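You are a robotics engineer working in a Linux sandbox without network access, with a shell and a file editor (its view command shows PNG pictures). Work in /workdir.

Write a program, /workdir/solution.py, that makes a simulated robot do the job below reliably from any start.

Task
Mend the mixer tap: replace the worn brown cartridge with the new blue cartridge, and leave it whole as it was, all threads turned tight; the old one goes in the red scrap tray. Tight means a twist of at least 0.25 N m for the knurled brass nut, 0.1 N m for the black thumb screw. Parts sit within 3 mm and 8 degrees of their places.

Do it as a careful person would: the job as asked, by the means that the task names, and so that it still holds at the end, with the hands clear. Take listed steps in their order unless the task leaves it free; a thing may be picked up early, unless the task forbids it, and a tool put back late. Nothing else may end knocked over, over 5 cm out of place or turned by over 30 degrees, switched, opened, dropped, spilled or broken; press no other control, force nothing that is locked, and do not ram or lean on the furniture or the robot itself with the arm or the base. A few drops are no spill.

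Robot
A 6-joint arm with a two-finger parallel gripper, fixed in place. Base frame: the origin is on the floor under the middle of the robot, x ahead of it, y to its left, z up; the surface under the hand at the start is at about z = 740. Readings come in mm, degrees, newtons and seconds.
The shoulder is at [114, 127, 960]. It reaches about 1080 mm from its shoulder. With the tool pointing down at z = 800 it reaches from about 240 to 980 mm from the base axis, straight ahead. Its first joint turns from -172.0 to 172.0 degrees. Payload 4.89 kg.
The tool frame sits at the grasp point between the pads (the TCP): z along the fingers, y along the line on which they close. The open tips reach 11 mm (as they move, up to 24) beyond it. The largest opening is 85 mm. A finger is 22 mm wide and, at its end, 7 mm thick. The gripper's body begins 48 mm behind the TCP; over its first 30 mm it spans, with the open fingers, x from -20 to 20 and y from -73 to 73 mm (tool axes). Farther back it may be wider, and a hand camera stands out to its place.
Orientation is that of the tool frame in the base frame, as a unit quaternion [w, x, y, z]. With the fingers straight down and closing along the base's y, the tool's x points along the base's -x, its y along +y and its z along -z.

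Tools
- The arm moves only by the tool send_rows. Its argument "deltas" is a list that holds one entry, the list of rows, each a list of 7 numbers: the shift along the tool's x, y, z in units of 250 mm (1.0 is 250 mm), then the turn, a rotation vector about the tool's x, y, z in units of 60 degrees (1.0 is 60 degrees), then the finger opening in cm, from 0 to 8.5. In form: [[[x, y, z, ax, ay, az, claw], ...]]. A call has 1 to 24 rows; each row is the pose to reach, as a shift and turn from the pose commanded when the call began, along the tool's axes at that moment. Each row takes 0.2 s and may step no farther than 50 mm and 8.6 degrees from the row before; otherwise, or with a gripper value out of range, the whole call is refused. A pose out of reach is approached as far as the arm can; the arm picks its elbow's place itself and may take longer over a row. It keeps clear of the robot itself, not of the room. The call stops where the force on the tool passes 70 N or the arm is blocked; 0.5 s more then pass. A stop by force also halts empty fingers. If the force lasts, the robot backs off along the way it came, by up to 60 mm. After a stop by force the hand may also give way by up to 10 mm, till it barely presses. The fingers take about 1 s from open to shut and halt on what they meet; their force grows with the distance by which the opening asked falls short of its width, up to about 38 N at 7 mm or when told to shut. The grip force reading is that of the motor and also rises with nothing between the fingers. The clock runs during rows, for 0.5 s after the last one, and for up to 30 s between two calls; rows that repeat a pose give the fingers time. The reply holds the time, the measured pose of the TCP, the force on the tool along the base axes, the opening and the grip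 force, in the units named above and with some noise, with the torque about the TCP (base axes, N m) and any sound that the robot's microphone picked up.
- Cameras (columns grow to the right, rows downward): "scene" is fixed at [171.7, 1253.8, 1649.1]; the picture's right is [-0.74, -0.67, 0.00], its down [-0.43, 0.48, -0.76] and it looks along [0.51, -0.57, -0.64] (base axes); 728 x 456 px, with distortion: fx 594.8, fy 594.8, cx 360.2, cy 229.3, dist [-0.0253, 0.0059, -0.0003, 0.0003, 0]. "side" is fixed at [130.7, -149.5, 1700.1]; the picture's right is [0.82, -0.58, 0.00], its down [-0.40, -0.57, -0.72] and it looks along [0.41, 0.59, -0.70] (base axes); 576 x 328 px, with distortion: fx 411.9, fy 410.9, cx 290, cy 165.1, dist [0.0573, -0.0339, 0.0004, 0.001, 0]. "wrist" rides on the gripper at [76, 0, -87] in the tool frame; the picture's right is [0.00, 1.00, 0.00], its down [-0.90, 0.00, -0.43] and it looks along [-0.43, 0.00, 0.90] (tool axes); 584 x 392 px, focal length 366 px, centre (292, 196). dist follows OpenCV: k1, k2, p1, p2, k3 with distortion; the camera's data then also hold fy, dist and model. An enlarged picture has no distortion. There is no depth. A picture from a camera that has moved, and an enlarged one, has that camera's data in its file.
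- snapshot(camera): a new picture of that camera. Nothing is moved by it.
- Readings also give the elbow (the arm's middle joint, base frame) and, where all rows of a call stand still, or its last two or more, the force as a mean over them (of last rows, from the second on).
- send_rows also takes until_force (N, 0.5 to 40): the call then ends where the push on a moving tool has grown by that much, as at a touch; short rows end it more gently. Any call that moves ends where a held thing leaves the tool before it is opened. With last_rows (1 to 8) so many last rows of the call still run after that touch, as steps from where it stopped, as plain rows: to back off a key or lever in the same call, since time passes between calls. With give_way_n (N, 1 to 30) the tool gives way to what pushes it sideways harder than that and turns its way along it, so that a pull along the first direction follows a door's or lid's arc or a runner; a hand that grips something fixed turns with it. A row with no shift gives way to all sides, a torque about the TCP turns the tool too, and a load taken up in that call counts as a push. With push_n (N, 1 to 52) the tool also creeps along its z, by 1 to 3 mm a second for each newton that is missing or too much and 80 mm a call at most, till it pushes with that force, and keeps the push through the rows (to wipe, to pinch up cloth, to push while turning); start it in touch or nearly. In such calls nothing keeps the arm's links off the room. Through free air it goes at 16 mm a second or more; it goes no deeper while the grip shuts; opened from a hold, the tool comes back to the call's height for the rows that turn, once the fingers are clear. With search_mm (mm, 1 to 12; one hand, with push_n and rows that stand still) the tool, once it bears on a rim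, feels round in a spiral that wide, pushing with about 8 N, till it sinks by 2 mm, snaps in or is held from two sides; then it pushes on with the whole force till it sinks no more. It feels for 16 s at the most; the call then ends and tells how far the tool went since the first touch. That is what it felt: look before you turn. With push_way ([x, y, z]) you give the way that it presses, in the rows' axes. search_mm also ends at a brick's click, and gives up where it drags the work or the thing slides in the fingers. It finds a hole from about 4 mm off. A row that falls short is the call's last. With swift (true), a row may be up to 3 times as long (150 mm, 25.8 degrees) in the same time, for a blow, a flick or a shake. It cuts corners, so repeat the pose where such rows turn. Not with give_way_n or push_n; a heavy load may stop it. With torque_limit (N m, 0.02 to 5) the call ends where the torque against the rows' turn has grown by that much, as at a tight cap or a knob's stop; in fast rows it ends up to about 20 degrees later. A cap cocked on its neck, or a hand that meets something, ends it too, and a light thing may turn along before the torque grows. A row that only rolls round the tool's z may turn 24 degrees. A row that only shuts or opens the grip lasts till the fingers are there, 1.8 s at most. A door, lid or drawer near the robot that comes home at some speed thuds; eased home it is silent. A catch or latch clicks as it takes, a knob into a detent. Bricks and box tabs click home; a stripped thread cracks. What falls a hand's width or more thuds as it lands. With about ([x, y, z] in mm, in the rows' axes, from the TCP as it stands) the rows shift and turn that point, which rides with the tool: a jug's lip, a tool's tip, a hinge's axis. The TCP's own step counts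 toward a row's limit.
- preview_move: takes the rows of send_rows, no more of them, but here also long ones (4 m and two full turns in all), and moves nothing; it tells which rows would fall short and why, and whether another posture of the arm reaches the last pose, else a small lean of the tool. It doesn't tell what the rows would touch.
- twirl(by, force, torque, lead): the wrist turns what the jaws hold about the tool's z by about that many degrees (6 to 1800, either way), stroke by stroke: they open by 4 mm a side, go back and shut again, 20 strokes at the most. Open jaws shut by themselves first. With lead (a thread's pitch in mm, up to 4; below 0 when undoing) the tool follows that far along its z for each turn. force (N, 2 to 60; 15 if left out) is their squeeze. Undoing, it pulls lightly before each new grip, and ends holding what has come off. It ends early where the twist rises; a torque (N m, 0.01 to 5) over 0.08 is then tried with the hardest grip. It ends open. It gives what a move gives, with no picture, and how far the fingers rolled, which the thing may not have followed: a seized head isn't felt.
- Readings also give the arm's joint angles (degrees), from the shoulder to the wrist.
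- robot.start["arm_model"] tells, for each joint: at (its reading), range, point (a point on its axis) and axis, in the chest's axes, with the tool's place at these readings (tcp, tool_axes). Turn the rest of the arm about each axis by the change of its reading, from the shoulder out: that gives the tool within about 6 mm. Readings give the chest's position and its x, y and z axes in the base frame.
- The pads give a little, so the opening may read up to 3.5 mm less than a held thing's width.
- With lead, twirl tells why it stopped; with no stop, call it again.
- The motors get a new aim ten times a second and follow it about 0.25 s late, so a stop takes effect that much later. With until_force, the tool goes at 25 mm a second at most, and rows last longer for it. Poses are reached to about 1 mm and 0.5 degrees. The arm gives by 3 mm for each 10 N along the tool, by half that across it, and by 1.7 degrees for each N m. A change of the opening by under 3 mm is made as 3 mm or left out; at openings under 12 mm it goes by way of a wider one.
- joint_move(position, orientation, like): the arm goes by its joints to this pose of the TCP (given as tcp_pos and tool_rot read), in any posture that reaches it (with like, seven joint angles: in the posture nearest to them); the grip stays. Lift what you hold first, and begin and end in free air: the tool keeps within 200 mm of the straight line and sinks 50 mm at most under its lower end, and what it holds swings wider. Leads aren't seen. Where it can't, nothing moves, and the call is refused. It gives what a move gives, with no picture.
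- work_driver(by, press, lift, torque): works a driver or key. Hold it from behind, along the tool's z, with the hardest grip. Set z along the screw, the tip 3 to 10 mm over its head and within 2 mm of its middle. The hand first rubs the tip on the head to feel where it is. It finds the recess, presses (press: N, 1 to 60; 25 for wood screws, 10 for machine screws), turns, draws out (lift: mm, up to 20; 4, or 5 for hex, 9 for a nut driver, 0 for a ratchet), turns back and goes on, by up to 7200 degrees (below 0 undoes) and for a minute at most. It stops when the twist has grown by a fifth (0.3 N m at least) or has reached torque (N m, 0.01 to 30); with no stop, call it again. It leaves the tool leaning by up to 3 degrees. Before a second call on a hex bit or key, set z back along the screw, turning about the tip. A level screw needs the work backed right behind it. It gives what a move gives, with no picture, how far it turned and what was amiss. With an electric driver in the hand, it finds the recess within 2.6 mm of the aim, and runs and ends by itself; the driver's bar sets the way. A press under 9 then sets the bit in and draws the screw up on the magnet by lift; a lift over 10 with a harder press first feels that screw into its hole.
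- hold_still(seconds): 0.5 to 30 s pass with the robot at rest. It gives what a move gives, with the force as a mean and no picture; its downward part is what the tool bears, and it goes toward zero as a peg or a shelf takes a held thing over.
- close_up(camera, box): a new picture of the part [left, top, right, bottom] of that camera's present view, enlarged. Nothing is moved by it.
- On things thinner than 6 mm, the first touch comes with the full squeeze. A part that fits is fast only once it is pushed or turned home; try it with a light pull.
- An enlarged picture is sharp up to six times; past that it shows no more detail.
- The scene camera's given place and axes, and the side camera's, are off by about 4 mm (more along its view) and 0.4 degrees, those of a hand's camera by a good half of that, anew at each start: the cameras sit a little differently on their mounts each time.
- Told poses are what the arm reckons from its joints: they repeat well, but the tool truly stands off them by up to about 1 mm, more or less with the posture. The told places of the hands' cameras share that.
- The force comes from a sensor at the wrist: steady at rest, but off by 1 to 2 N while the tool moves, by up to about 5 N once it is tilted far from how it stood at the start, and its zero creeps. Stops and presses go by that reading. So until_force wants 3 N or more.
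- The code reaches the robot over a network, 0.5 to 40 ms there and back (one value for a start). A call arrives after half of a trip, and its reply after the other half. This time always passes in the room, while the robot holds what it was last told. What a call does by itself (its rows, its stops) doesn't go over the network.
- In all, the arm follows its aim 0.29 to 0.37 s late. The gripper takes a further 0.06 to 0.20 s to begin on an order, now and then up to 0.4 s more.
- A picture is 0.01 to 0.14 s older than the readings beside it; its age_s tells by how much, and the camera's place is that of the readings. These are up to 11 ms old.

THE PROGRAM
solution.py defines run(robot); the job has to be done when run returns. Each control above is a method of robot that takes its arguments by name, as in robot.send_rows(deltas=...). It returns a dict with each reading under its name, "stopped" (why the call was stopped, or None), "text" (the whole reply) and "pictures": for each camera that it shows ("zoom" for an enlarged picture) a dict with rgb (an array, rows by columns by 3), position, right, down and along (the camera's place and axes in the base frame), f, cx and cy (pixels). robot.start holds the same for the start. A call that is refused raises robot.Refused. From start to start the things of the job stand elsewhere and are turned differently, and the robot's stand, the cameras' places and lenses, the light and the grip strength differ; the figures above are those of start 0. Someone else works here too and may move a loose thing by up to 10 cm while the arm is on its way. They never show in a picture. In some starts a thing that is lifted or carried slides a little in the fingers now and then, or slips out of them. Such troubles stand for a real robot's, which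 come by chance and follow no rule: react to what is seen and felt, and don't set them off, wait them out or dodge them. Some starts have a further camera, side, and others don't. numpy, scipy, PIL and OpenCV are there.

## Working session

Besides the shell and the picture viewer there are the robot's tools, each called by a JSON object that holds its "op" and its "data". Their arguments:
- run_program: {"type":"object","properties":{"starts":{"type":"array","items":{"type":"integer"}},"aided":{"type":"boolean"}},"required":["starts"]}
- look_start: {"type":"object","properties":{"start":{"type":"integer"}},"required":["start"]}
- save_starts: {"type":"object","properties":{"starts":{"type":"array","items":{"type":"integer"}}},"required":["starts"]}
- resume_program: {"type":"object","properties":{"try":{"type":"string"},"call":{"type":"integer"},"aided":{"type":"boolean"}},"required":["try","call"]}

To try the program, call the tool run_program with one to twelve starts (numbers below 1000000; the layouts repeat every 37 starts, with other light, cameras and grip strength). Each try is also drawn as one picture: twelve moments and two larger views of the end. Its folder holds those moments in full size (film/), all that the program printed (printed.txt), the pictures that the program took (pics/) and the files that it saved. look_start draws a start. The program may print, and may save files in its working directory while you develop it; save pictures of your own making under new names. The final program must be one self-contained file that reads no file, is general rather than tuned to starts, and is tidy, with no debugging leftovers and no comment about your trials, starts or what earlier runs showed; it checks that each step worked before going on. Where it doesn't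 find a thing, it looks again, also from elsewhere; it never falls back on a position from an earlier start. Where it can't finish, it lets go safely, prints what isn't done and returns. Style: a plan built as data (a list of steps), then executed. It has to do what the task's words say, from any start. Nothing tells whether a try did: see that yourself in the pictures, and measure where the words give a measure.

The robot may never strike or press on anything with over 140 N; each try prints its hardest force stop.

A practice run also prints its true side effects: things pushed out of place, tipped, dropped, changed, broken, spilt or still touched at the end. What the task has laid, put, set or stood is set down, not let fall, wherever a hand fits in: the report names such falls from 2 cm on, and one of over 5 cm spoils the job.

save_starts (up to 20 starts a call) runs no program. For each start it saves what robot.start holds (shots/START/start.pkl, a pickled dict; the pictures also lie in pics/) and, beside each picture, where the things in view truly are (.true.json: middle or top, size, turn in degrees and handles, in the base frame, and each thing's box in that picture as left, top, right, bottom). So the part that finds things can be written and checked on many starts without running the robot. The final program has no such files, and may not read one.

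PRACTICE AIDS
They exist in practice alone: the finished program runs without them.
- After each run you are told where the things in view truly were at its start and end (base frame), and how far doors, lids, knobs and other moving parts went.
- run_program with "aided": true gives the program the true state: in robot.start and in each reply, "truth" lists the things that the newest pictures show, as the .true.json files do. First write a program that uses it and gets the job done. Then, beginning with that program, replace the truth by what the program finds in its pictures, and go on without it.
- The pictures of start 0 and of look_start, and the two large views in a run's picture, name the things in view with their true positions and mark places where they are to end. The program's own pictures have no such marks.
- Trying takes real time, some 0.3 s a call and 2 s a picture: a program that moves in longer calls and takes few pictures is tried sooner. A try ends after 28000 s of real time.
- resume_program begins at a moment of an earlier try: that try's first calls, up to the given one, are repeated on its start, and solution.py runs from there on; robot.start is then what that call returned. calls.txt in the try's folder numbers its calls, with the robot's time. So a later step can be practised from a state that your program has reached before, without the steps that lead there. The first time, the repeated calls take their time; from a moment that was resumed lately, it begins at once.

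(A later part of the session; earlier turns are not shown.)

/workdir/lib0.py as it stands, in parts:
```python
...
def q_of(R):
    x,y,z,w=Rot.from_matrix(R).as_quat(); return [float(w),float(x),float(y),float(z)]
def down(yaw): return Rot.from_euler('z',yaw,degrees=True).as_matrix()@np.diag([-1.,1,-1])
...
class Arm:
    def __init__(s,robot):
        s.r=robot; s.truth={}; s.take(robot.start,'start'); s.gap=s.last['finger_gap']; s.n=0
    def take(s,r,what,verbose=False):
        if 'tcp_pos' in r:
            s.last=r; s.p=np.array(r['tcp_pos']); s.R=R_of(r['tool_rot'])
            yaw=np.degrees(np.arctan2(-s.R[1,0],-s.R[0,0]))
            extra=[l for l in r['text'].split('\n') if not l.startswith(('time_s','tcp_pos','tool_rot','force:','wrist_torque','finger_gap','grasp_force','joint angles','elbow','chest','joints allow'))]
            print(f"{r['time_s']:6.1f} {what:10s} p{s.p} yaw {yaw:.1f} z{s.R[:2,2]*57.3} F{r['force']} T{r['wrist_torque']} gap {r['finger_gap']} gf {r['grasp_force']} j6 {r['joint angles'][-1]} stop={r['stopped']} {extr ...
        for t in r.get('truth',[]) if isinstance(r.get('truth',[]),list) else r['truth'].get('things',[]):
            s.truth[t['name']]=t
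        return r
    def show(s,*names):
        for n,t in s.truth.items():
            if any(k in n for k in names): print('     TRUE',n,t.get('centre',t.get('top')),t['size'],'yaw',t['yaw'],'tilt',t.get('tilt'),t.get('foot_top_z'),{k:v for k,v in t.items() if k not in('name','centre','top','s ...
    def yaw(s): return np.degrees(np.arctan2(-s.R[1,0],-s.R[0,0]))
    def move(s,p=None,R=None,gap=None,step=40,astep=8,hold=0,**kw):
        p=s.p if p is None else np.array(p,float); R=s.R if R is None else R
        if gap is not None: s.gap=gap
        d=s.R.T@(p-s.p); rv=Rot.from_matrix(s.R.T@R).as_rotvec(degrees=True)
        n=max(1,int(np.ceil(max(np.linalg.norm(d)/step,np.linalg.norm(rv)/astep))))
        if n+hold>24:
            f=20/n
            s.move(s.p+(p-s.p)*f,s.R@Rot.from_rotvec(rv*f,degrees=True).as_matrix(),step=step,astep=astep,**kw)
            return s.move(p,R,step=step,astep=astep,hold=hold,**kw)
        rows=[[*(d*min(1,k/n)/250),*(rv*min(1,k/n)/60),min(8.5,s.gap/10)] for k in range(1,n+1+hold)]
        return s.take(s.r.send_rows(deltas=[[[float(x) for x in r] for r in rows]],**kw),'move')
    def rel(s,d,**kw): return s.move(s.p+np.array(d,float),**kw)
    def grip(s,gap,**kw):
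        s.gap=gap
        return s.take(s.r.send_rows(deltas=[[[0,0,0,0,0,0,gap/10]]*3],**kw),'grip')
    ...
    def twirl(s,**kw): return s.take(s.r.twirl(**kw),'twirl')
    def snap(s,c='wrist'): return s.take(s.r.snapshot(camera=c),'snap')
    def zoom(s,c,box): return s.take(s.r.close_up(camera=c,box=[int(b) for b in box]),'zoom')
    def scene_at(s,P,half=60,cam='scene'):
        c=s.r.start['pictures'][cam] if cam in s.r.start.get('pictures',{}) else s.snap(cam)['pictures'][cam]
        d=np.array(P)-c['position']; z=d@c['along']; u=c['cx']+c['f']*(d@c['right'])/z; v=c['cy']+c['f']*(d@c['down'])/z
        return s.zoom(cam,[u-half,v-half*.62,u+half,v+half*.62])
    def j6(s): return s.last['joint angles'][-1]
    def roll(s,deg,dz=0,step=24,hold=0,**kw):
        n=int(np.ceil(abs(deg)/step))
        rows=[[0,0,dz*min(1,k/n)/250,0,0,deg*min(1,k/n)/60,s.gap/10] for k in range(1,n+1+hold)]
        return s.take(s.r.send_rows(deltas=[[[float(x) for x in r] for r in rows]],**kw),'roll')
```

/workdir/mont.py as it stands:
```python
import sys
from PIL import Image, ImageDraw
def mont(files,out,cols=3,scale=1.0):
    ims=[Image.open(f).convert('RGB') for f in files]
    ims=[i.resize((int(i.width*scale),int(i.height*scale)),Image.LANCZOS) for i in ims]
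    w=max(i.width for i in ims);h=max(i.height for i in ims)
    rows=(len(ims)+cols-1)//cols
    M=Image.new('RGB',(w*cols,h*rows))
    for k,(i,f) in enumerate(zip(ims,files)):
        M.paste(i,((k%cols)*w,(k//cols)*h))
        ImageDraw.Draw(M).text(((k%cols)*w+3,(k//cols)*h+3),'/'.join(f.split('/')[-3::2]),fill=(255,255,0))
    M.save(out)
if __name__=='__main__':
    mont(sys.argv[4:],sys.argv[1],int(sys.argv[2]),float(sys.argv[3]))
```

{"op": "resume_program", "data": {"try": "006_start0", "call": 55, "aided": true}}

```text
start 0: the program ran to its end; ended at 189 s after 19 calls; force stops 0; side effects: mx dome is still touched; picture: runs/007_start0/film.png
truly, at the start (base frame, mm): mixer tap middle [616.0, 542.0, 794.0], turned -61.0 degrees; blue cartridge middle [647.0, 378.0, 778.0], turned -24.0 degrees; tap lever middle [610.0, 539.0, 879.0], turned -61.0 degrees; chrome cover middle [642.0, 557.0, 845.0], turned -61.0 degrees; black thumb screw middle [642.0, 557.0, 884.0], turned -61.0 degrees; scrap top [641.0, 226.0, 753.0], turned 17.0 degrees
truly, at the end (base frame, mm): mixer tap middle [616.0, 543.0, 794.0], turned -61.0 degrees; blue cartridge middle [647.0, 378.0, 778.0], turned -24.0 degrees; tap lever middle [561.0, 418.0, 757.0], turned 179.0 degrees; knurled brass nut middle [642.0, 557.0, 842.0], turned -60.0 degrees; chrome cover middle [642.0, 557.0, 859.0], turned -118.0 degrees; black thumb screw middle [560.0, 385.0, 772.0], turned 160.0 degrees; worn brown cartridge middle [641.0, 557.0, 850.0], turned -61.0 degrees; scrap top [641.0, 226.0, 753.0], turned 17.0 degrees; green work board middle [662.0, 458.0, 754.0], turned -85.0 degrees; red scrap tray middle [641.0, 226.0, 760.0], turned 17.0 degrees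; orange t-shirt middle [686.0, 973.0, 770.0], its own corners (two of the hem, then the upper outer ends) [[654.0, 962.0, 748.0], [680.0, 955.0, 741.0], [744.0, 887.0, 741.0], [659.0, 1073.0, 742.0]], the middle of its top edge [730.0, 990.0, 742.0], 22% lying open
1 329.5 930.2] yaw -0.1 z[0.   0.34] F[0.1, -0.4, -0.4] T[0.04, 0.04, 0.0] gap 0.0 gf 26.8 j6 15.9 stop=None [] []
 168.9 move       p[731.1 329.7 794.7] yaw -0.0 z[0.11 0.23] F[0.1, -0.3, 0.2] T[0.03, 0.01, 0.02] gap 0.0 gf 27.4 j6 15.8 stop=None [] []
 170.9 move       p[729.7 329.8 775.7] yaw -0.0 z[0.11 0.34] F[-0.1, 0.0, -0.1] T[-0.02, 0.0, 0.02] gap 0.0 gf 26.4 j6 15.8 stop=None [] []
 173.2 grip       p[729.7 329.7 775.8] yaw -0.0 z[0.11 0.34] F[0.0, -0.3, 0.0] T[0.02, 0.01, 0.03] gap 70.0 gf 0.1 j6 15.8 stop=None ['mean force: [-0.02, -0.24, -0.11]'] []
 174.2 move       p[729.4 329.6 845.6] yaw -0.0 z[0.23 0.23] F[-0.3, 0.0, -0.1] T[-0.02, 0.0, 0.0] gap 70.0 gf 0.1 j6 15.8 stop=None [] []
     TRUE chrome cover [642.0, 557.0, 845.0] [48.0, 48.0, 36.0] yaw -61.0 tilt 0 [827.0, 863.0] {}
 175.2 move       p[730.1 330.3 919.9] yaw -0.0 z[0.11 0.23] F[-0.5, -0.7, 0.1] T[0.09, -0.04, 0.0] gap 70.0 gf 0.0 j6 15.8 stop=None [] []
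 177.4 move       p[642.8 557.4 919.2] yaw 29.0 z[ 0.09 -0.33] F[-0.2, -0.7, 0.0] T[0.07, -0.01, -0.02] gap 54.7 gf 0.0 j6 5.2 stop=None [] []
 178.5 move       p[642.1 556.9 859.9] yaw 29.0 z[-0.05 -0.25] F[-0.2, -0.3, 0.2] T[0.0, 0.0, 0.03] gap 54.7 gf 0.1 j6 5.3 stop=None [] []
 180.5 roll       p[641.7 557.  859.8] yaw -133.9 z[ 0.04 -0.11] F[0.0, -0.2, -0.2] T[0.01, 0.02, 0.0] gap 54.7 gf 0.1 j6 168.1 stop=None [] []
 182.1 grip       p[641.9 557.  860.2] yaw -133.9 z[ 0.15 -0.06] F[0.2, -0.3, -0.1] T[0.01, 0.0, -0.02] gap 48.5 gf 36.5 j6 168.1 stop=None ['mean force: [0.26, -0.29, 0.16]'] []
 186.0 roll       p[641.6 557.4 861.7] yaw -158.9 z[-0.2  -0.15] F[-0.6, -0.2, 0.3] T[-0.03, -0.03, 0.0] gap 48.5 gf 36.8 j6 -166.8 stop=None ['mean force: [-0.69, -0.1, 0.13]', 'heard: pop'] []
     TRUE knurled brass nut [642.0, 557.0, 842.0] [41.0, 41.0, 28.0] yaw -60.0 tilt 0 [829.0, 856.0] {}
     TRUE worn brown cartridge [641.0, 557.0, 850.0] [25.0, 28.0, 58.0] yaw -61.0 tilt 0 [821.0, 879.0] {}
 187.2 move       p[641.7 557.3 863.5] yaw -159.0 z[-0.2  -0.15] F[-0.4, -0.2, -0.4] T[0.01, -0.05, -0.02] gap 48.5 gf 36.6 j6 -166.8 stop=None ['mean force: [-0.38, -0.21, -0.3]'] []
 188.6 move       p[641.2 557.3 874.2] yaw -159.0 z[-0.2  -0.15] F[0.6, -0.1, -0.3] T[-0.01, 0.14, 0.01] gap 48.5 gf 36.7 j6 -166.8 stop=None [] []
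     TRUE knurled brass nut [642.0, 557.0, 842.0] [41.0, 41.0, 28.0] yaw -60.0 tilt 0 [829.0, 856.0] {}
     TRUE worn brown cartridge [641.0, 557.0, 850.0] [25.0, 28.0, 58.0] yaw -61.0 tilt 0 [821.0, 879.0] {}
```

```bash
cd /workdir && tail -3 runs/006_start0/calls.txt
```

```text
71 176.9 s snapshot
72 177.0 s close_up
73 177.0 s snapshot
```

{"op": "resume_program", "data": {"try": "006_start0", "call": 73, "aided": true}}

```text
start 0: the program ran to its end; ended at 240 s after 40 calls; force stops 0; side effects: mx nut is still touched; picture: runs/008_start0/film.png
truly, at the start (base frame, mm): mixer tap middle [616.0, 542.0, 794.0], turned -61.0 degrees; blue cartridge middle [647.0, 378.0, 778.0], turned -24.0 degrees; tap lever middle [610.0, 539.0, 879.0], turned -61.0 degrees; chrome cover middle [642.0, 557.0, 845.0], turned -61.0 degrees; black thumb screw middle [642.0, 557.0, 884.0], turned -61.0 degrees; scrap top [641.0, 226.0, 753.0], turned 17.0 degrees
truly, at the end (base frame, mm): mixer tap middle [616.0, 542.0, 794.0], turned -61.0 degrees; blue cartridge middle [647.0, 378.0, 778.0], turned -24.0 degrees; tap lever middle [561.0, 418.0, 757.0], turned 179.0 degrees; knurled brass nut middle [643.0, 557.0, 860.0], turned -161.0 degrees; chrome cover middle [729.0, 330.0, 767.0], turned -90.0 degrees; black thumb screw middle [560.0, 385.0, 772.0], turned 160.0 degrees; worn brown cartridge middle [641.0, 556.0, 850.0], turned -61.0 degrees; scrap top [641.0, 226.0, 753.0], turned 17.0 degrees; green work board middle [662.0, 458.0, 754.0], turned -85.0 degrees; red scrap tray middle [641.0, 226.0, 760.0], turned 17.0 degrees; orange t-shirt middle [686.0, 973.0, 770.0], its own corners (two of the hem, then the upper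 outer ends) [[654.0, 962.0, 748.0], [680.0, 955.0, 741.0], [744.0, 887.0, 741.0], [659.0, 1073.0, 742.0]], the middle of its top edge [730.0, 990.0, 742.0], 22% lying open
]'] []
 218.3 roll       p[642.2 557.3 868.4] yaw -134.1 z[0.11 0.04] F[-0.5, -0.1, -0.6] T[0.01, -0.05, 0.03] gap 52.0 gf 0.1 j6 168.3 stop=None [] []
 220.0 grip       p[642.  556.8 868.5] yaw -133.9 z[ 0.15 -0.06] F[-0.5, -0.5, -0.6] T[0.04, -0.05, 0.0] gap 41.7 gf 36.3 j6 168.3 stop=None ['mean force: [-0.52, -0.46, -0.55]'] []
 223.8 roll       p[641.9 557.1 869.9] yaw -159.1 z[-0.07 -0.25] F[0.1, -0.1, -0.1] T[-0.01, 0.0, 0.0] gap 41.7 gf 36.7 j6 -166.7 stop=None ['mean force: [-0.12, 0.4, 0.08]'] []
     TRUE knurled brass nut [642.0, 557.0, 847.0] [41.0, 41.0, 28.0] yaw -136.0 tilt 0 [833.0, 860.0] {}
     TRUE worn brown cartridge [641.0, 556.0, 850.0] [25.0, 28.0, 58.0] yaw -61.0 tilt 0 [821.0, 879.0] {}
 225.0 move       p[641.9 557.1 869.9] yaw -159.1 z[-0.07 -0.25] F[-0.1, -0.2, -5.8] T[0.01, -0.01, 0.01] gap 41.7 gf 36.3 j6 -166.7 stop=None ['mean force: [0.38, 0.05, -4.97]'] []
 225.8 move       p[641.9 557.1 869.9] yaw -159.1 z[-0.07 -0.25] F[-0.2, -0.5, -6.1] T[0.01, 0.0, 0.02] gap 41.7 gf 36.6 j6 -166.7 stop=None [] []
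 228.3 grip       p[641.9 557.1 869.9] yaw -159.1 z[-0.07 -0.25] F[-0.1, -0.1, -0.3] T[0.02, 0.01, -0.01] gap 52.9 gf 0.1 j6 -166.7 stop=None ['mean force: [-0.11, -0.14, -0.49]'] []
 231.7 roll       p[642.2 556.5 872. ] yaw -133.8 z[-0.08 -0.41] F[-0.3, -0.4, 0.4] T[0.04, -0.03, 0.01] gap 52.9 gf 0.1 j6 168.0 stop=None [] []
 233.3 grip       p[641.9 556.8 872.1] yaw -133.7 z[-0.08 -0.41] F[-0.2, -0.2, 0.3] T[0.03, -0.03, 0.0] gap 40.8 gf 37.3 j6 168.0 stop=None ['mean force: [-0.59, -0.01, 0.58]'] []
 237.2 roll       p[642.  556.9 874.1] yaw -158.7 z[-0.2  -0.15] F[-0.3, -0.3, -1.0] T[0.05, -0.04, 0.02] gap 40.8 gf 36.5 j6 -167.1 stop=None ['mean force: [-0.32, -0.11, -0.6]'] []
     TRUE knurled brass nut [643.0, 557.0, 849.0] [41.0, 41.0, 28.0] yaw -161.0 tilt 0 [835.0, 862.0] {}
     TRUE worn brown cartridge [641.0, 556.0, 850.0] [25.0, 28.0, 58.0] yaw -61.0 tilt 0 [821.0, 879.0] {}
 238.4 move       p[642.2 557.2 876.1] yaw -158.7 z[-0.2  -0.15] F[-0.6, 0.2, -0.3] T[-0.04, -0.08, 0.01] gap 40.8 gf 36.7 j6 -167.1 stop=None ['mean force: [-0.61, 0.2, -0.4]'] []
 239.8 move       p[642.  557.3 886.1] yaw -158.7 z[-0.2  -0.15] F[-0.6, 0.0, -0.7] T[-0.03, -0.06, -0.02] gap 40.8 gf 36.3 j6 -167.1 stop=None [] []
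     TRUE knurled brass nut [643.0, 557.0, 860.0] [41.0, 41.0, 28.0] yaw -161.0 tilt 0 [847.0, 874.0] {}
     TRUE worn brown cartridge [641.0, 556.0, 850.0] [25.0, 28.0, 58.0] yaw -61.0 tilt 0 [821.0, 879.0] {}
```

```bash
cd /workdir; grep -v "brown" runs/008_start0/printed.txt | head -36 | cut -c1-200; tail -1 runs/008_start0/calls.txt
cat > e.py <<'E'
def run(robot):
    a=Arm(robot); a.gap=0
    T=np.array([642,557.])
    a.move([*T,925]); a.roll(170)
    a.snap(); a.zoom('wrist',[172,200,412,390])
    a.move([650,310,925],down(0)); a.move([650,310,790]); a.move([650,310,768],until_force=4,step=3)
    a.grip(70); a.rel([0,0,70]); a.snap(); a.zoom('wrist',[192,110,392,270]); a.show('nut')
    a.move([650,310,920]); a.move([*T,920],down(29),gap=40)
    a.snap(); a.zoom('wrist',[212,130,372,270]); a.scene_at([*T,850],40)
    a.move([*T,868]); a.grip(0); a.snap(); a.zoom('wrist',[172,200,412,390])
    for k in range(3):
        a.rel([0,0,5],step=2); a.snap(); a.show('brown')
    a.move([*T,925]); a.scene_at([*T,850],40); a.snap(); a.zoom('wrist',[172,200,412,390])
    a.move([641,226,925],down(0)); a.move([641,226,815]); a.move([641,226,790],until_force=4,step=3)
    a.grip(40); a.rel([0,0,60]); a.snap(); a.zoom('wrist',[192,110,392,270]); a.show('brown')
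    a.move([641,226,920]); a.move([*T,920],down(29),gap=60)
    a.move([*T,875]); a.snap(); a.zoom('wrist',[212,130,372,270])
    a.move([*(T+76*np.array([np.cos(.506),np.sin(.506)])),875]); a.snap(); a.zoom('wrist',[222,0,362,100])
    a.move([*T,875]); a.move(R=down(-60)); a.snap(); a.zoom('wrist',[212,130,372,270])
    a.move(R=down(-150)); a.snap(); a.zoom('wrist',[212,130,372,270])
E
cat lib0.py e.py > solution.py
```

```text
 177.1 start      p[642.4 557.5 929.4] yaw 29.0 z[0.22 0.06] F[0.0, -0.1, -0.6] T[-0.01, 0.02, 0.01] gap 47.9 gf 37.0 j6 5.4 stop=None ['taken'] ['wrist']
 179.3 move       p[729.8 329.6 930. ] yaw -0.1 z[0.   0.23] F[-0.3, 0.3, 0.8] T[-0.06, -0.03, 0.03] gap 47.9 gf 37.0 j6 15.9 stop=None [] []
 180.7 move       p[730.1 329.9 794.2] yaw -0.1 z[0.   0.23] F[-0.4, -0.1, -0.4] T[0.0, -0.05, 0.0] gap 47.9 gf 37.6 j6 15.9 stop=None [] []
 182.6 move       p[730.  329.8 782.6] yaw -0.1 z[0.   0.23] F[-0.5, 0.0, 0.1] T[0.02, -0.08, 0.03] gap 47.9 gf 36.6 j6 15.9 stop=stopped in row 7: the force on the tool changed by as much as was aske
 184.2 grip       p[730.1 329.8 782.7] yaw -0.1 z[0.   0.23] F[-0.5, 0.2, -0.1] T[-0.03, -0.05, 0.03] gap 70.0 gf 0.1 j6 15.9 stop=None ['mean force: [-0.42, 0.02, -0.05]'] []
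 185.3 move       p[729.7 329.6 852.2] yaw -0.1 z[0.   0.23] F[-0.5, -0.2, -0.3] T[0.01, -0.07, 0.0] gap 70.0 gf 0.1 j6 15.9 stop=None [] []
     TRUE chrome cover [729.0, 330.0, 767.0] [48.0, 48.0, 36.0] yaw -90.0 tilt 0 [749.0, 785.0] {}
 186.3 move       p[730.2 330.6 920.9] yaw -0.1 z[0.   0.23] F[-0.2, -0.3, -0.3] T[0.02, -0.01, -0.01] gap 70.0 gf 0.1 j6 15.9 stop=None [] []
 188.4 move       p[641.6 556.8 918.2] yaw 28.8 z[-0.16 -0.28] F[0.3, -0.2, -0.2] T[0.01, 0.08, 0.01] gap 54.7 gf 0.0 j6 5.4 stop=None [] []
 189.4 move       p[642.6 557.4 860.8] yaw 28.8 z[-0.19 -0.17] F[0.5, -0.1, 0.0] T[-0.01, 0.09, 0.0] gap 54.7 gf 0.1 j6 5.4 stop=None [] []
 191.6 roll       p[642.6 557.1 860.4] yaw -133.8 z[-0.21 -0.09] F[-0.4, -0.5, -0.2] T[0.05, -0.04, -0.01] gap 54.7 gf 0.1 j6 167.9 stop=None [] []
 193.2 grip       p[642.5 557.3 860.4] yaw -133.5 z[-0.21 -0.09] F[-1.4, -0.5, 0.6] T[0.34, 0.21, 0.0] gap 42.0 gf 36.7 j6 167.6 stop=None ['mean force: [-0.22, -0.5, 0.08]'] []
 197.0 roll       p[642.3 557.3 861.5] yaw -158.7 z[0. 0.] F[-0.2, 1.9, -1.3] T[-0.06, -0.18, 0.04] gap 42.0 gf 36.7 j6 -167.2 stop=None ['mean force: [-0.1, -0.39, -0.08]'] []
     TRUE knurled brass nut [642.0, 557.0, 844.0] [41.0, 41.0, 28.0] yaw -86.0 tilt 0 [830.0, 858.0] {}
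 198.2 move       p[642.3 557.3 861.5] yaw -158.7 z[0. 0.] F[-1.2, 0.5, -7.7] T[0.22, -0.05, 0.03] gap 42.0 gf 36.6 j6 -167.1 stop=None ['mean force: [0.21, 0.41, -6.8]'] []
 199.1 move       p[642.3 557.3 861.5] yaw -158.7 z[0. 0.] F[-1.7, -1.6, -7.3] T[0.22, 0.18, -0.03] gap 42.0 gf 36.6 j6 -167.1 stop=None [] []
 201.8 grip       p[642.3 557.3 861.6] yaw -158.7 z[0.11 0.02] F[-0.7, 0.1, -0.1] T[-0.04, -0.08, 0.01] gap 52.0 gf 0.1 j6 -167.1 stop=None ['mean force: [-0.66, 0.0, -0.16]'] []
 205.2 roll       p[642.4 557.3 863.9] yaw -133.9 z[-0.27 -0.24] F[0.0, 0.2, 0.2] T[-0.03, 0.02, 0.01] gap 52.0 gf 0.1 j6 168.2 stop=None [] []
 206.8 grip       p[642.4 557.3 864.2] yaw -133.7 z[-0.27 -0.24] F[-0.8, 1.3, 0.6] T[-0.29, -0.31, 0.04] gap 42.0 gf 37.1 j6 167.9 stop=None ['mean force: [0.17, -0.1, 0.68]'] []
 210.6 roll       p[642.3 557.3 865.7] yaw -158.7 z[ 0.02 -0.11] F[-0.2, -0.1, 0.3] T[-0.03, 0.02, 0.03] gap 42.0 gf 36.2 j6 -167.2 stop=None ['mean force: [-0.23, -0.55, 0.16]'] []
     TRUE knurled brass nut [642.0, 557.0, 845.0] [41.0, 41.0, 28.0] yaw -111.0 tilt 0 [831.0, 859.0] {}
 211.9 move       p[642.3 557.3 865.7] yaw -158.7 z[ 0.02 -0.11] F[0.1, -0.4, -8.2] T[0.02, 0.03, 0.03] gap 42.0 gf 36.4 j6 -167.2 stop=None ['mean force: [0.42, 0.1, -6.95]'] []
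 212.7 move       p[642.3 557.3 865.7] yaw -158.7 z[ 0.02 -0.11] F[-0.3, -0.6, -8.6] T[0.01, 0.05, 0.04] gap 42.0 gf 36.2 j6 -167.2 stop=None [] []
 214.9 grip       p[642.3 557.3 865.7] yaw -158.7 z[ 0.02 -0.11] F[-0.3, -0.3, 0.2] T[0.02, -0.02, 0.01] gap 52.0 gf 0.2 j6 -167.2 stop=None ['mean force: [-0.36, -0.2, -0.02]'] []
 218.3 roll       p[642.2 557.3 868.4] yaw -134.1 z[0.11 0.04] F[-0.5, -0.1, -0.6] T[0.01, -0.05, 0.03] gap 52.0 gf 0.1 j6 168.3 stop=None [] []
 220.0 grip       p[642.  556.8 868.5] yaw -133.9 z[ 0.15 -0.06] F[-0.5, -0.5, -0.6] T[0.04, -0.05, 0.0] gap 41.7 gf 36.3 j6 168.3 stop=None ['mean force: [-0.52, -0.46, -0.55]'] []
 223.8 roll       p[641.9 557.1 869.9] yaw -159.1 z[-0.07 -0.25] F[0.1, -0.1, -0.1] T[-0.01, 0.0, 0.0] gap 41.7 gf 36.7 j6 -166.7 stop=None ['mean force: [-0.12, 0.4, 0.08]'] []
     TRUE knurled brass nut [642.0, 557.0, 847.0] [41.0, 41.0, 28.0] yaw -136.0 tilt 0 [833.0, 860.0] {}
 225.0 move       p[641.9 557.1 869.9] yaw -159.1 z[-0.07 -0.25] F[-0.1, -0.2, -5.8] T[0.01, -0.01, 0.01] gap 41.7 gf 36.3 j6 -166.7 stop=None ['mean force: [0.38, 0.05, -4.97]'] []
 225.8 move       p[641.9 557.1 869.9] yaw -159.1 z[-0.07 -0.25] F[-0.2, -0.5, -6.1] T[0.01, 0.0, 0.02] gap 41.7 gf 36.6 j6 -166.7 stop=None [] []
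 228.3 grip       p[641.9 557.1 869.9] yaw -159.1 z[-0.07 -0.25] F[-0.1, -0.1, -0.3] T[0.02, 0.01, -0.01] gap 52.9 gf 0.1 j6 -166.7 stop=None ['mean force: [-0.11, -0.14, -0.49]'] []
 231.7 roll       p[642.2 556.5 872. ] yaw -133.8 z[-0.08 -0.41] F[-0.3, -0.4, 0.4] T[0.04, -0.03, 0.01] gap 52.9 gf 0.1 j6 168.0 stop=None [] []
 233.3 grip       p[641.9 556.8 872.1] yaw -133.7 z[-0.08 -0.41] F[-0.2, -0.2, 0.3] T[0.03, -0.03, 0.0] gap 40.8 gf 37.3 j6 168.0 stop=None ['mean force: [-0.59, -0.01, 0.58]'] []
 237.2 roll       p[642.  556.9 874.1] yaw -158.7 z[-0.2  -0.15] F[-0.3, -0.3, -1.0] T[0.05, -0.04, 0.02] gap 40.8 gf 36.5 j6 -167.1 stop=None ['mean force: [-0.32, -0.11, -0.6]'] []
     TRUE knurled brass nut [643.0, 557.0, 849.0] [41.0, 41.0, 28.0] yaw -161.0 tilt 0 [835.0, 862.0] {}
 238.4 move       p[642.2 557.2 876.1] yaw -158.7 z[-0.2  -0.15] F[-0.6, 0.2, -0.3] T[-0.04, -0.08, 0.01] gap 40.8 gf 36.7 j6 -167.1 stop=None ['mean force: [-0.61, 0.2, -0.4]'] []
113 239.9 s snapshot
```

{"op": "resume_program", "data": {"try": "008_start0", "call": 113, "aided": true}}

```text
start 0: the program ran to its end; ended at 284 s after 54 calls; force stops 0; side effects: none; picture: runs/009_start0/film.png
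truly, at the start (base frame, mm): mixer tap middle [616.0, 542.0, 794.0], turned -61.0 degrees; blue cartridge middle [647.0, 378.0, 778.0], turned -24.0 degrees; tap lever middle [610.0, 539.0, 879.0], turned -61.0 degrees; chrome cover middle [642.0, 557.0, 845.0], turned -61.0 degrees; black thumb screw middle [642.0, 557.0, 884.0], turned -61.0 degrees; scrap top [641.0, 226.0, 753.0], turned 17.0 degrees
truly, at the end (base frame, mm): mixer tap middle [616.0, 542.0, 794.0], turned -61.0 degrees; blue cartridge middle [647.0, 378.0, 778.0], turned -24.0 degrees; tap lever middle [561.0, 418.0, 757.0], turned 179.0 degrees; knurled brass nut middle [650.0, 311.0, 763.0], turned -2.0 degrees; chrome cover middle [729.0, 330.0, 767.0], turned -90.0 degrees; black thumb screw middle [560.0, 385.0, 772.0], turned 160.0 degrees; worn brown cartridge middle [640.0, 225.0, 782.0], turned -81.0 degrees; scrap top [642.0, 219.0, 753.0], turned 14.0 degrees; green work board middle [662.0, 458.0, 754.0], turned -85.0 degrees; red scrap tray middle [642.0, 219.0, 760.0], turned 14.0 degrees; orange t-shirt middle [686.0, 973.0, 770.0], its own corners (two of the hem, then the upper outer ends) [[654.0, 962.0, 748.0], [680.0, 955.0, 741.0], [744.0, 887.0, 741.0], [659.0, 1073.0, 742.0]], the middle of its top edge [730.0, 990.0, 742.0], 22% lying open
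rtridge [641.0, 556.0, 865.0] [25.0, 28.0, 58.0] yaw -61.0 tilt 0 [836.0, 894.0] {}
 261.2 move       p[641.3 555.7 924.7] yaw 29.0 z[-0.33 -0.09] F[-0.3, -0.4, -0.4] T[0.05, -0.03, -0.02] gap 24.8 gf 37.7 j6 5.2 stop=None [] []
 263.8 move       p[640.8 226.7 925. ] yaw 0.1 z[0.34 0.34] F[-0.5, -0.1, -0.1] T[0.0, -0.02, -0.01] gap 24.8 gf 37.7 j6 8.7 stop=None [] []
 265.0 move       p[640.9 225.3 814.6] yaw 0.2 z[0.34 0.34] F[-0.7, 0.5, -0.4] T[-0.07, -0.09, 0.02] gap 24.8 gf 37.2 j6 8.5 stop=None [] []
 267.1 move       p[641.2 225.4 799.8] yaw 0.2 z[0.34 0.34] F[-0.3, -0.3, 0.7] T[0.06, -0.07, 0.02] gap 24.8 gf 37.7 j6 8.5 stop=stopped in row 8: the force on the tool changed by as much as was asked; the commanded pose now lies on the row's line, as far along as the tool got ["stopped in row 8: the force on the tool changed by as much as was asked; the commanded pose now lies on the row's line, as far along as the tool got"] []
 268.7 grip       p[641.2 225.4 799.8] yaw 0.2 z[0.34 0.34] F[-0.4, -0.3, 0.5] T[0.03, -0.07, 0.04] gap 40.5 gf 0.1 j6 8.5 stop=None ['mean force: [-0.33, -0.3, 0.81]'] []
 269.7 move       p[641.1 226.3 859.6] yaw 0.2 z[0.34 0.34] F[-0.8, 0.0, 0.2] T[-0.02, -0.1, 0.0] gap 40.5 gf 0.1 j6 8.6 stop=None [] []
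     TRUE worn brown cartridge [640.0, 225.0, 782.0] [25.0, 28.0, 58.0] yaw -81.0 tilt 0 [753.0, 811.0] {}
 270.8 move       p[641.1 226.1 920.3] yaw 0.2 z[0.46 0.23] F[-1.3, -0.4, -0.6] T[0.04, -0.16, 0.0] gap 40.5 gf 0.1 j6 8.6 stop=None [] []
 273.4 move       p[643.2 558.2 918.7] yaw 28.6 z[-0.19 -0.17] F[-0.1, -0.8, -0.4] T[0.13, -0.04, 0.02] gap 60.4 gf 0.0 j6 5.6 stop=None [] []
 274.4 move       p[642.6 556.2 875.2] yaw 28.6 z[-0.08 -0.14] F[-0.7, -0.7, 0.0] T[0.1, -0.1, 0.02] gap 60.4 gf 0.2 j6 5.5 stop=None [] []
 275.5 move       p[708.2 593.7 875.2] yaw 28.6 z[-0.08 -0.14] F[-0.6, -0.6, -0.3] T[0.08, -0.06, 0.02] gap 60.4 gf 0.1 j6 5.2 stop=None [] []
 277.4 move       p[642.9 557.8 874.7] yaw 28.6 z[-0.08 -0.14] F[-0.2, -0.2, -0.5] T[0.03, -0.02, 0.01] gap 60.4 gf 0.0 j6 5.6 stop=None [] []
 281.3 move       p[641.9 557.3 874.9] yaw -59.7 z[-0.1   0.06] F[-0.4, -0.5, 0.3] T[0.06, -0.03, 0.01] gap 60.4 gf 0.1 j6 94.0 stop=None [] []
 284.4 move       p[643.8 554.9 874.8] yaw -141.5 z[-0.33  0.25] F[-0.5, 0.0, -0.3] T[-0.01, -0.04, 0.0] gap 60.4 gf 0.1 j6 175.4 stop=None ['out of reach, approached as far as the arm can: row 12 (row 12: joint 6 at its end (1 is at the shoulder); short by 2.0 mm and 9.0 degrees)'] []
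```

```bash
cd /workdir; head -24 runs/009_start0/printed.txt | cut -c1-200; tail -1 runs/009_start0/calls.txt; P=runs/009_start0/pics; ls $P/*zoom.png | tail -13;  python3 mont.py v/a.png 3 0.9 $(ls $P/*zoom.png | tail -12)
```

```text
 239.9 start      p[642.1 557.1 886.2] yaw -158.7 z[-0.09 -0.13] F[-0.5, 0.0, -0.7] T[-0.02, -0.04, -0.01] gap 40.8 gf 36.4 j6 -167.1 stop=None ['taken'] ['wrist']
 240.7 move       p[641.7 556.9 924.8] yaw -158.7 z[-0.09 -0.13] F[-0.1, -0.2, -1.1] T[0.0, 0.02, 0.01] gap 40.8 gf 36.5 j6 -167.1 stop=None [] []
 242.9 roll       p[641.7 556.8 924.8] yaw 31.7 z[-0.11 -0.03] F[-0.3, -0.1, -0.1] T[-0.01, -0.02, 0.01] gap 40.8 gf 36.1 j6 2.5 stop=None [] []
 245.1 move       p[648.7 309.3 926.5] yaw -0.2 z[-0.   -0.11] F[-0.7, 0.2, -0.7] T[-0.03, -0.06, -0.01] gap 40.8 gf 36.7 j6 16.4 stop=None [] []
 246.5 move       p[650.1 310.7 791.5] yaw -0.2 z[ 0.11 -0.34] F[-2.2, -0.6, 4.6] T[-0.09, -0.09, -0.03] gap 40.8 gf 37.0 j6 16.5 stop=None [] []
 247.7 move       p[650.5 310.8 788.1] yaw -0.2 z[-0.   -0.11] F[-1.1, -0.6, 0.7] T[0.01, -0.09, 0.0] gap 40.8 gf 36.7 j6 16.4 stop=stopped in row 3: the force on the tool changed by as much as was as
 249.3 grip       p[650.5 310.8 788.2] yaw -0.2 z[-0.   -0.11] F[-0.8, -0.2, 0.3] T[0.01, -0.11, -0.01] gap 70.0 gf 0.0 j6 16.4 stop=None ['mean force: [-0.85, -0.11, 0.34]'] []
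 250.3 move       p[650.4 311.  858.2] yaw -0.2 z[ 0.11 -0.11] F[-0.4, -0.1, -0.2] T[0.01, -0.04, -0.01] gap 70.0 gf 0.0 j6 16.4 stop=None [] []
     TRUE knurled brass nut [650.0, 311.0, 763.0] [41.0, 41.0, 28.0] yaw -2.0 tilt 0 [749.0, 776.0] {}
 251.4 move       p[650.4 309.5 919.4] yaw -0.2 z[ 0.11 -0.11] F[-0.2, 0.4, 0.1] T[-0.07, 0.0, -0.01] gap 70.0 gf 0.1 j6 16.3 stop=None [] []
 253.4 move       p[642.  557.7 920.6] yaw 29.0 z[-0.19 -0.17] F[-0.4, 0.1, 0.5] T[-0.04, -0.07, 0.0] gap 40.0 gf 0.0 j6 5.2 stop=None [] []
 254.6 move       p[642.4 556.5 867.7] yaw 29.0 z[-0.33 -0.09] F[-0.3, -0.4, 0.3] T[0.07, -0.03, 0.02] gap 40.0 gf 0.1 j6 5.2 stop=None [] []
 256.4 grip       p[642.3 556.5 867.9] yaw 29.0 z[-0.33 -0.09] F[-0.8, 0.2, 0.6] T[0.08, -0.07, 0.02] gap 24.8 gf 37.6 j6 5.2 stop=None ['mean force: [-0.39, 0.07, 0.53]'] []
 257.7 move       p[642.2 556.6 872.9] yaw 29.0 z[-0.33 -0.09] F[-0.1, -0.2, -0.5] T[0.01, 0.01, 0.01] gap 24.8 gf 37.7 j6 5.2 stop=None [] []
     TRUE worn brown cartridge [641.0, 556.0, 855.0] [25.0, 28.0, 58.0] yaw -61.0 tilt 0 [826.0, 884.0] {}
 258.9 move       p[642.5 556.8 878.1] yaw 29.0 z[-0.33 -0.09] F[-0.8, -1.2, -0.8] T[0.17, -0.09, -0.01] gap 24.8 gf 37.7 j6 5.2 stop=None [] []
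     TRUE worn brown cartridge [641.0, 556.0, 860.0] [25.0, 28.0, 58.0] yaw -61.0 tilt 0 [831.0, 889.0] {}
 260.2 move       p[642.5 556.8 882.9] yaw 29.0 z[-0.33 -0.09] F[-0.9, -0.7, -0.1] T[0.07, -0.12, 0.0] gap 24.8 gf 38.0 j6 5.2 stop=None [] []
     TRUE worn brown cartridge [641.0, 556.0, 865.0] [25.0, 28.0, 58.0] yaw -61.0 tilt 0 [836.0, 894.0] {}
 261.2 move       p[641.3 555.7 924.7] yaw 29.0 z[-0.33 -0.09] F[-0.3, -0.4, -0.4] T[0.05, -0.03, -0.02] gap 24.8 gf 37.7 j6 5.2 stop=None [] []
 263.8 move       p[640.8 226.7 925. ] yaw 0.1 z[0.34 0.34] F[-0.5, -0.1, -0.1] T[0.0, -0.02, -0.01] gap 24.8 gf 37.7 j6 8.7 stop=None [] []
 265.0 move       p[640.9 225.3 814.6] yaw 0.2 z[0.34 0.34] F[-0.7, 0.5, -0.4] T[-0.07, -0.09, 0.02] gap 24.8 gf 37.2 j6 8.5 stop=None [] []
 267.1 move       p[641.2 225.4 799.8] yaw 0.2 z[0.34 0.34] F[-0.3, -0.3, 0.7] T[0.06, -0.07, 0.02] gap 24.8 gf 37.7 j6 8.5 stop=stopped in row 8: the force on the tool changed by as much as was asked
 268.7 grip       p[641.2 225.4 799.8] yaw 0.2 z[0.34 0.34] F[-0.4, -0.3, 0.5] T[0.03, -0.07, 0.04] gap 40.5 gf 0.1 j6 8.5 stop=None ['mean force: [-0.33, -0.3, 0.81]'] []
167 284.4 s close_up
runs/009_start0/pics/137_zoom.png
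runs/009_start0/pics/145_zoom.png
runs/009_start0/pics/149_zoom.png
runs/009_start0/pics/151_zoom.png
runs/009_start0/pics/155_zoom.png
runs/009_start0/pics/164_zoom.png
runs/009_start0/pics/166_zoom.png
runs/009_start0/pics/173_zoom.png
runs/009_start0/pics/178_zoom.png
runs/009_start0/pics/182_zoom.png
runs/009_start0/pics/186_zoom.png
runs/009_start0/pics/189_zoom.png
```

View /workdir/v/a.png

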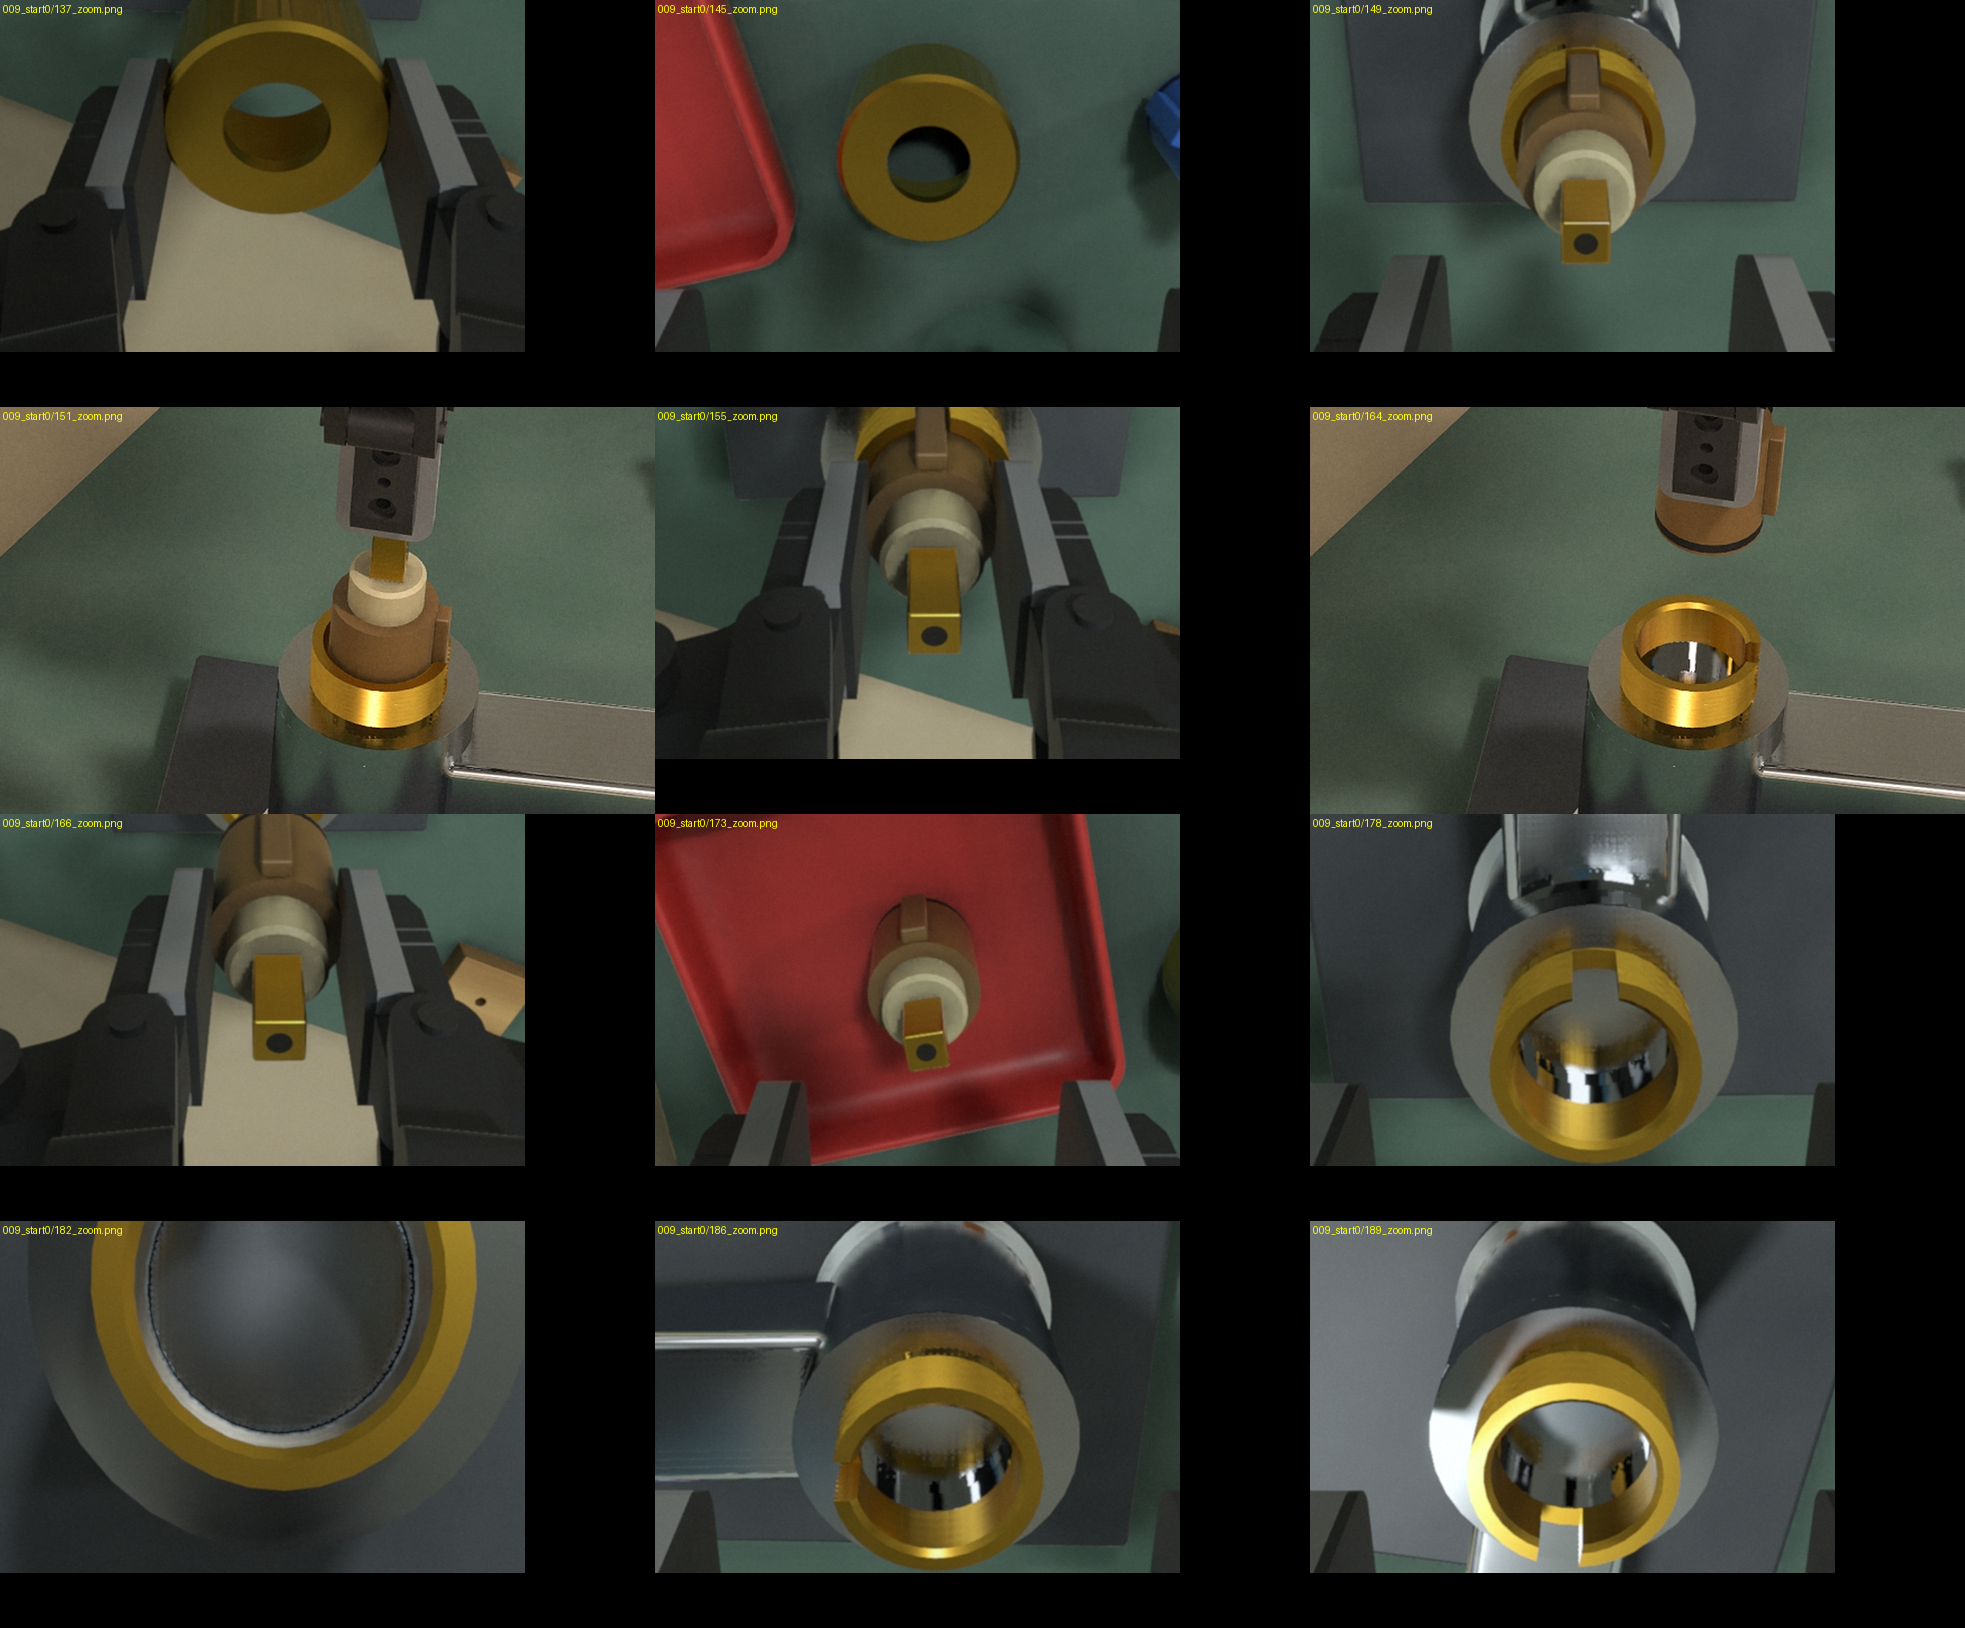

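```bash
cd /workdir && python3 - <<'E'
s=open('lib0.py').read()
s=s.replace("s.gap=s.last['finger_gap']; s.n=0","s.gap=s.last['finger_gap']; s.sync()")
s=s[:s.index("    def move(")]+'''    def sync(s): s.cp,s.cR=s.p.copy(),s.R.copy()
    def send(s,rows,what,**kw):
        r=s.take(s.r.send_rows(deltas=[[[float(x) for x in r] for r in rows]],**kw),what)
        L=np.array(rows[-1]); s.cp=s.cp+s.cR@L[:3]*250; s.cR=s.cR@Rot.from_rotvec(L[3:6]*60,degrees=True).as_matrix()
        if r['stopped'] or 'push_n' in kw: s.sync()
        elif what=='move': print('        err',s.p-s.cp,Rot.from_matrix(s.R@s.cR.T).as_rotvec(degrees=True))
        return r
    def move(s,p=None,R=None,gap=None,step=40,astep=8,hold=0,**kw):
        p=s.cp if p is None else np.array(p,float); R=s.cR if R is None else R
        if gap is not None: s.gap=gap
        d=s.cR.T@(p-s.cp); rv=Rot.from_matrix(s.cR.T@R).as_rotvec(degrees=True)
        n=max(1,int(np.ceil(max(np.linalg.norm(d)/step,np.linalg.norm(rv)/astep))))
        if n+hold>24:
            f=20/n
            s.move(s.cp+(p-s.cp)*f,s.cR@Rot.from_rotvec(rv*f,degrees=True).as_matrix(),step=step,astep=astep,**kw)
            return s.move(p,R,step=step,astep=astep,hold=hold,**kw)
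        return s.send([[*(d*min(1,k/n)/250),*(rv*min(1,k/n)/60),min(8.5,s.gap/10)] for k in range(1,n+1+hold)],'move',**kw)
    def rel(s,d,**kw): return s.move(s.cp+np.array(d,float),**kw)
    def grip(s,gap,**kw):
        s.gap=gap
        return s.send([[0,0,0,0,0,0,gap/10]],'grip',**kw)
    def still(s,n=3,**kw): return s.send([[0,0,0,0,0,0,s.gap/10]]*n,'still',**kw)
    def jm(s,p,R):
        r=s.take(s.r.joint_move(position=[float(x) for x in p],orientation=q_of(R)),'jmove'); s.cp,s.cR=np.array(p,float),R; return r
    def twirl(s,**kw):
        r=s.take(s.r.twirl(**kw),'twirl'); s.sync(); return r
'''+s[s.index("    def snap("):]
s=s.replace("return s.take(s.r.send_rows(deltas=[[[float(x) for x in r] for r in rows]],**kw),'roll')","return s.send(rows,'roll',**kw)")
s=s.replace("stop={r['stopped']} {extra} {list(r.get('pictures',{}))}","{[e[:110] for e in extra]}").replace("if 'tcp_pos' in r:","if 'tcp_pos' in r and what not in('snap','zoom'):")
open('lib0.py','w').write(s)
E
cat > e.py <<'E'
def run(robot):
    a=Arm(robot); a.gap=60
    T=np.array([642.2,557.1])
    a.jm([*T,930],down(29))
    B=np.array([647,378.])
    a.move([*B,930],down(-24),gap=22); a.move([*B,850]); a.snap(); a.zoom('wrist',[222,140,362,260])
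    a.move([*B,817]); a.grip(0); a.snap(); a.zoom('wrist',[212,170,372,310]); a.show('blue')
    a.move([*B,930]); a.move([*T,930],down(29-90)); a.snap(); a.zoom('wrist',[212,170,372,310]); a.show('blue')
    a.move([*T,910]); a.move([*T,885],step=3,until_force=5); a.snap(); a.show('blue')
    a.still(4,push_n=8); a.snap(); a.show('blue')
    a.grip(22); a.move([*T,930]); a.snap(); a.show('blue'); a.zoom('wrist',[212,130,372,270])
    N=np.array([650,311.])
    a.move([*N,930],down(90),gap=55); a.move([*N,785]); a.grip(0); a.move([*N,930])
    a.move([*T,930],down(29)); a.roll(-168-a.j6()); a.snap(); a.show('nut')
    a.move([*T,860],step=4,until_force=5); a.snap(); a.show('nut','blue')
    for i in range(3):
        a.roll(330,push_n=6,torque_limit=0.15,hold=2); a.snap(); a.show('nut')
        a.grip(52); a.roll(-168-a.j6()); a.grip(0)
E
cat lib0.py e.py > solution.py
```

```text
(no output)
```

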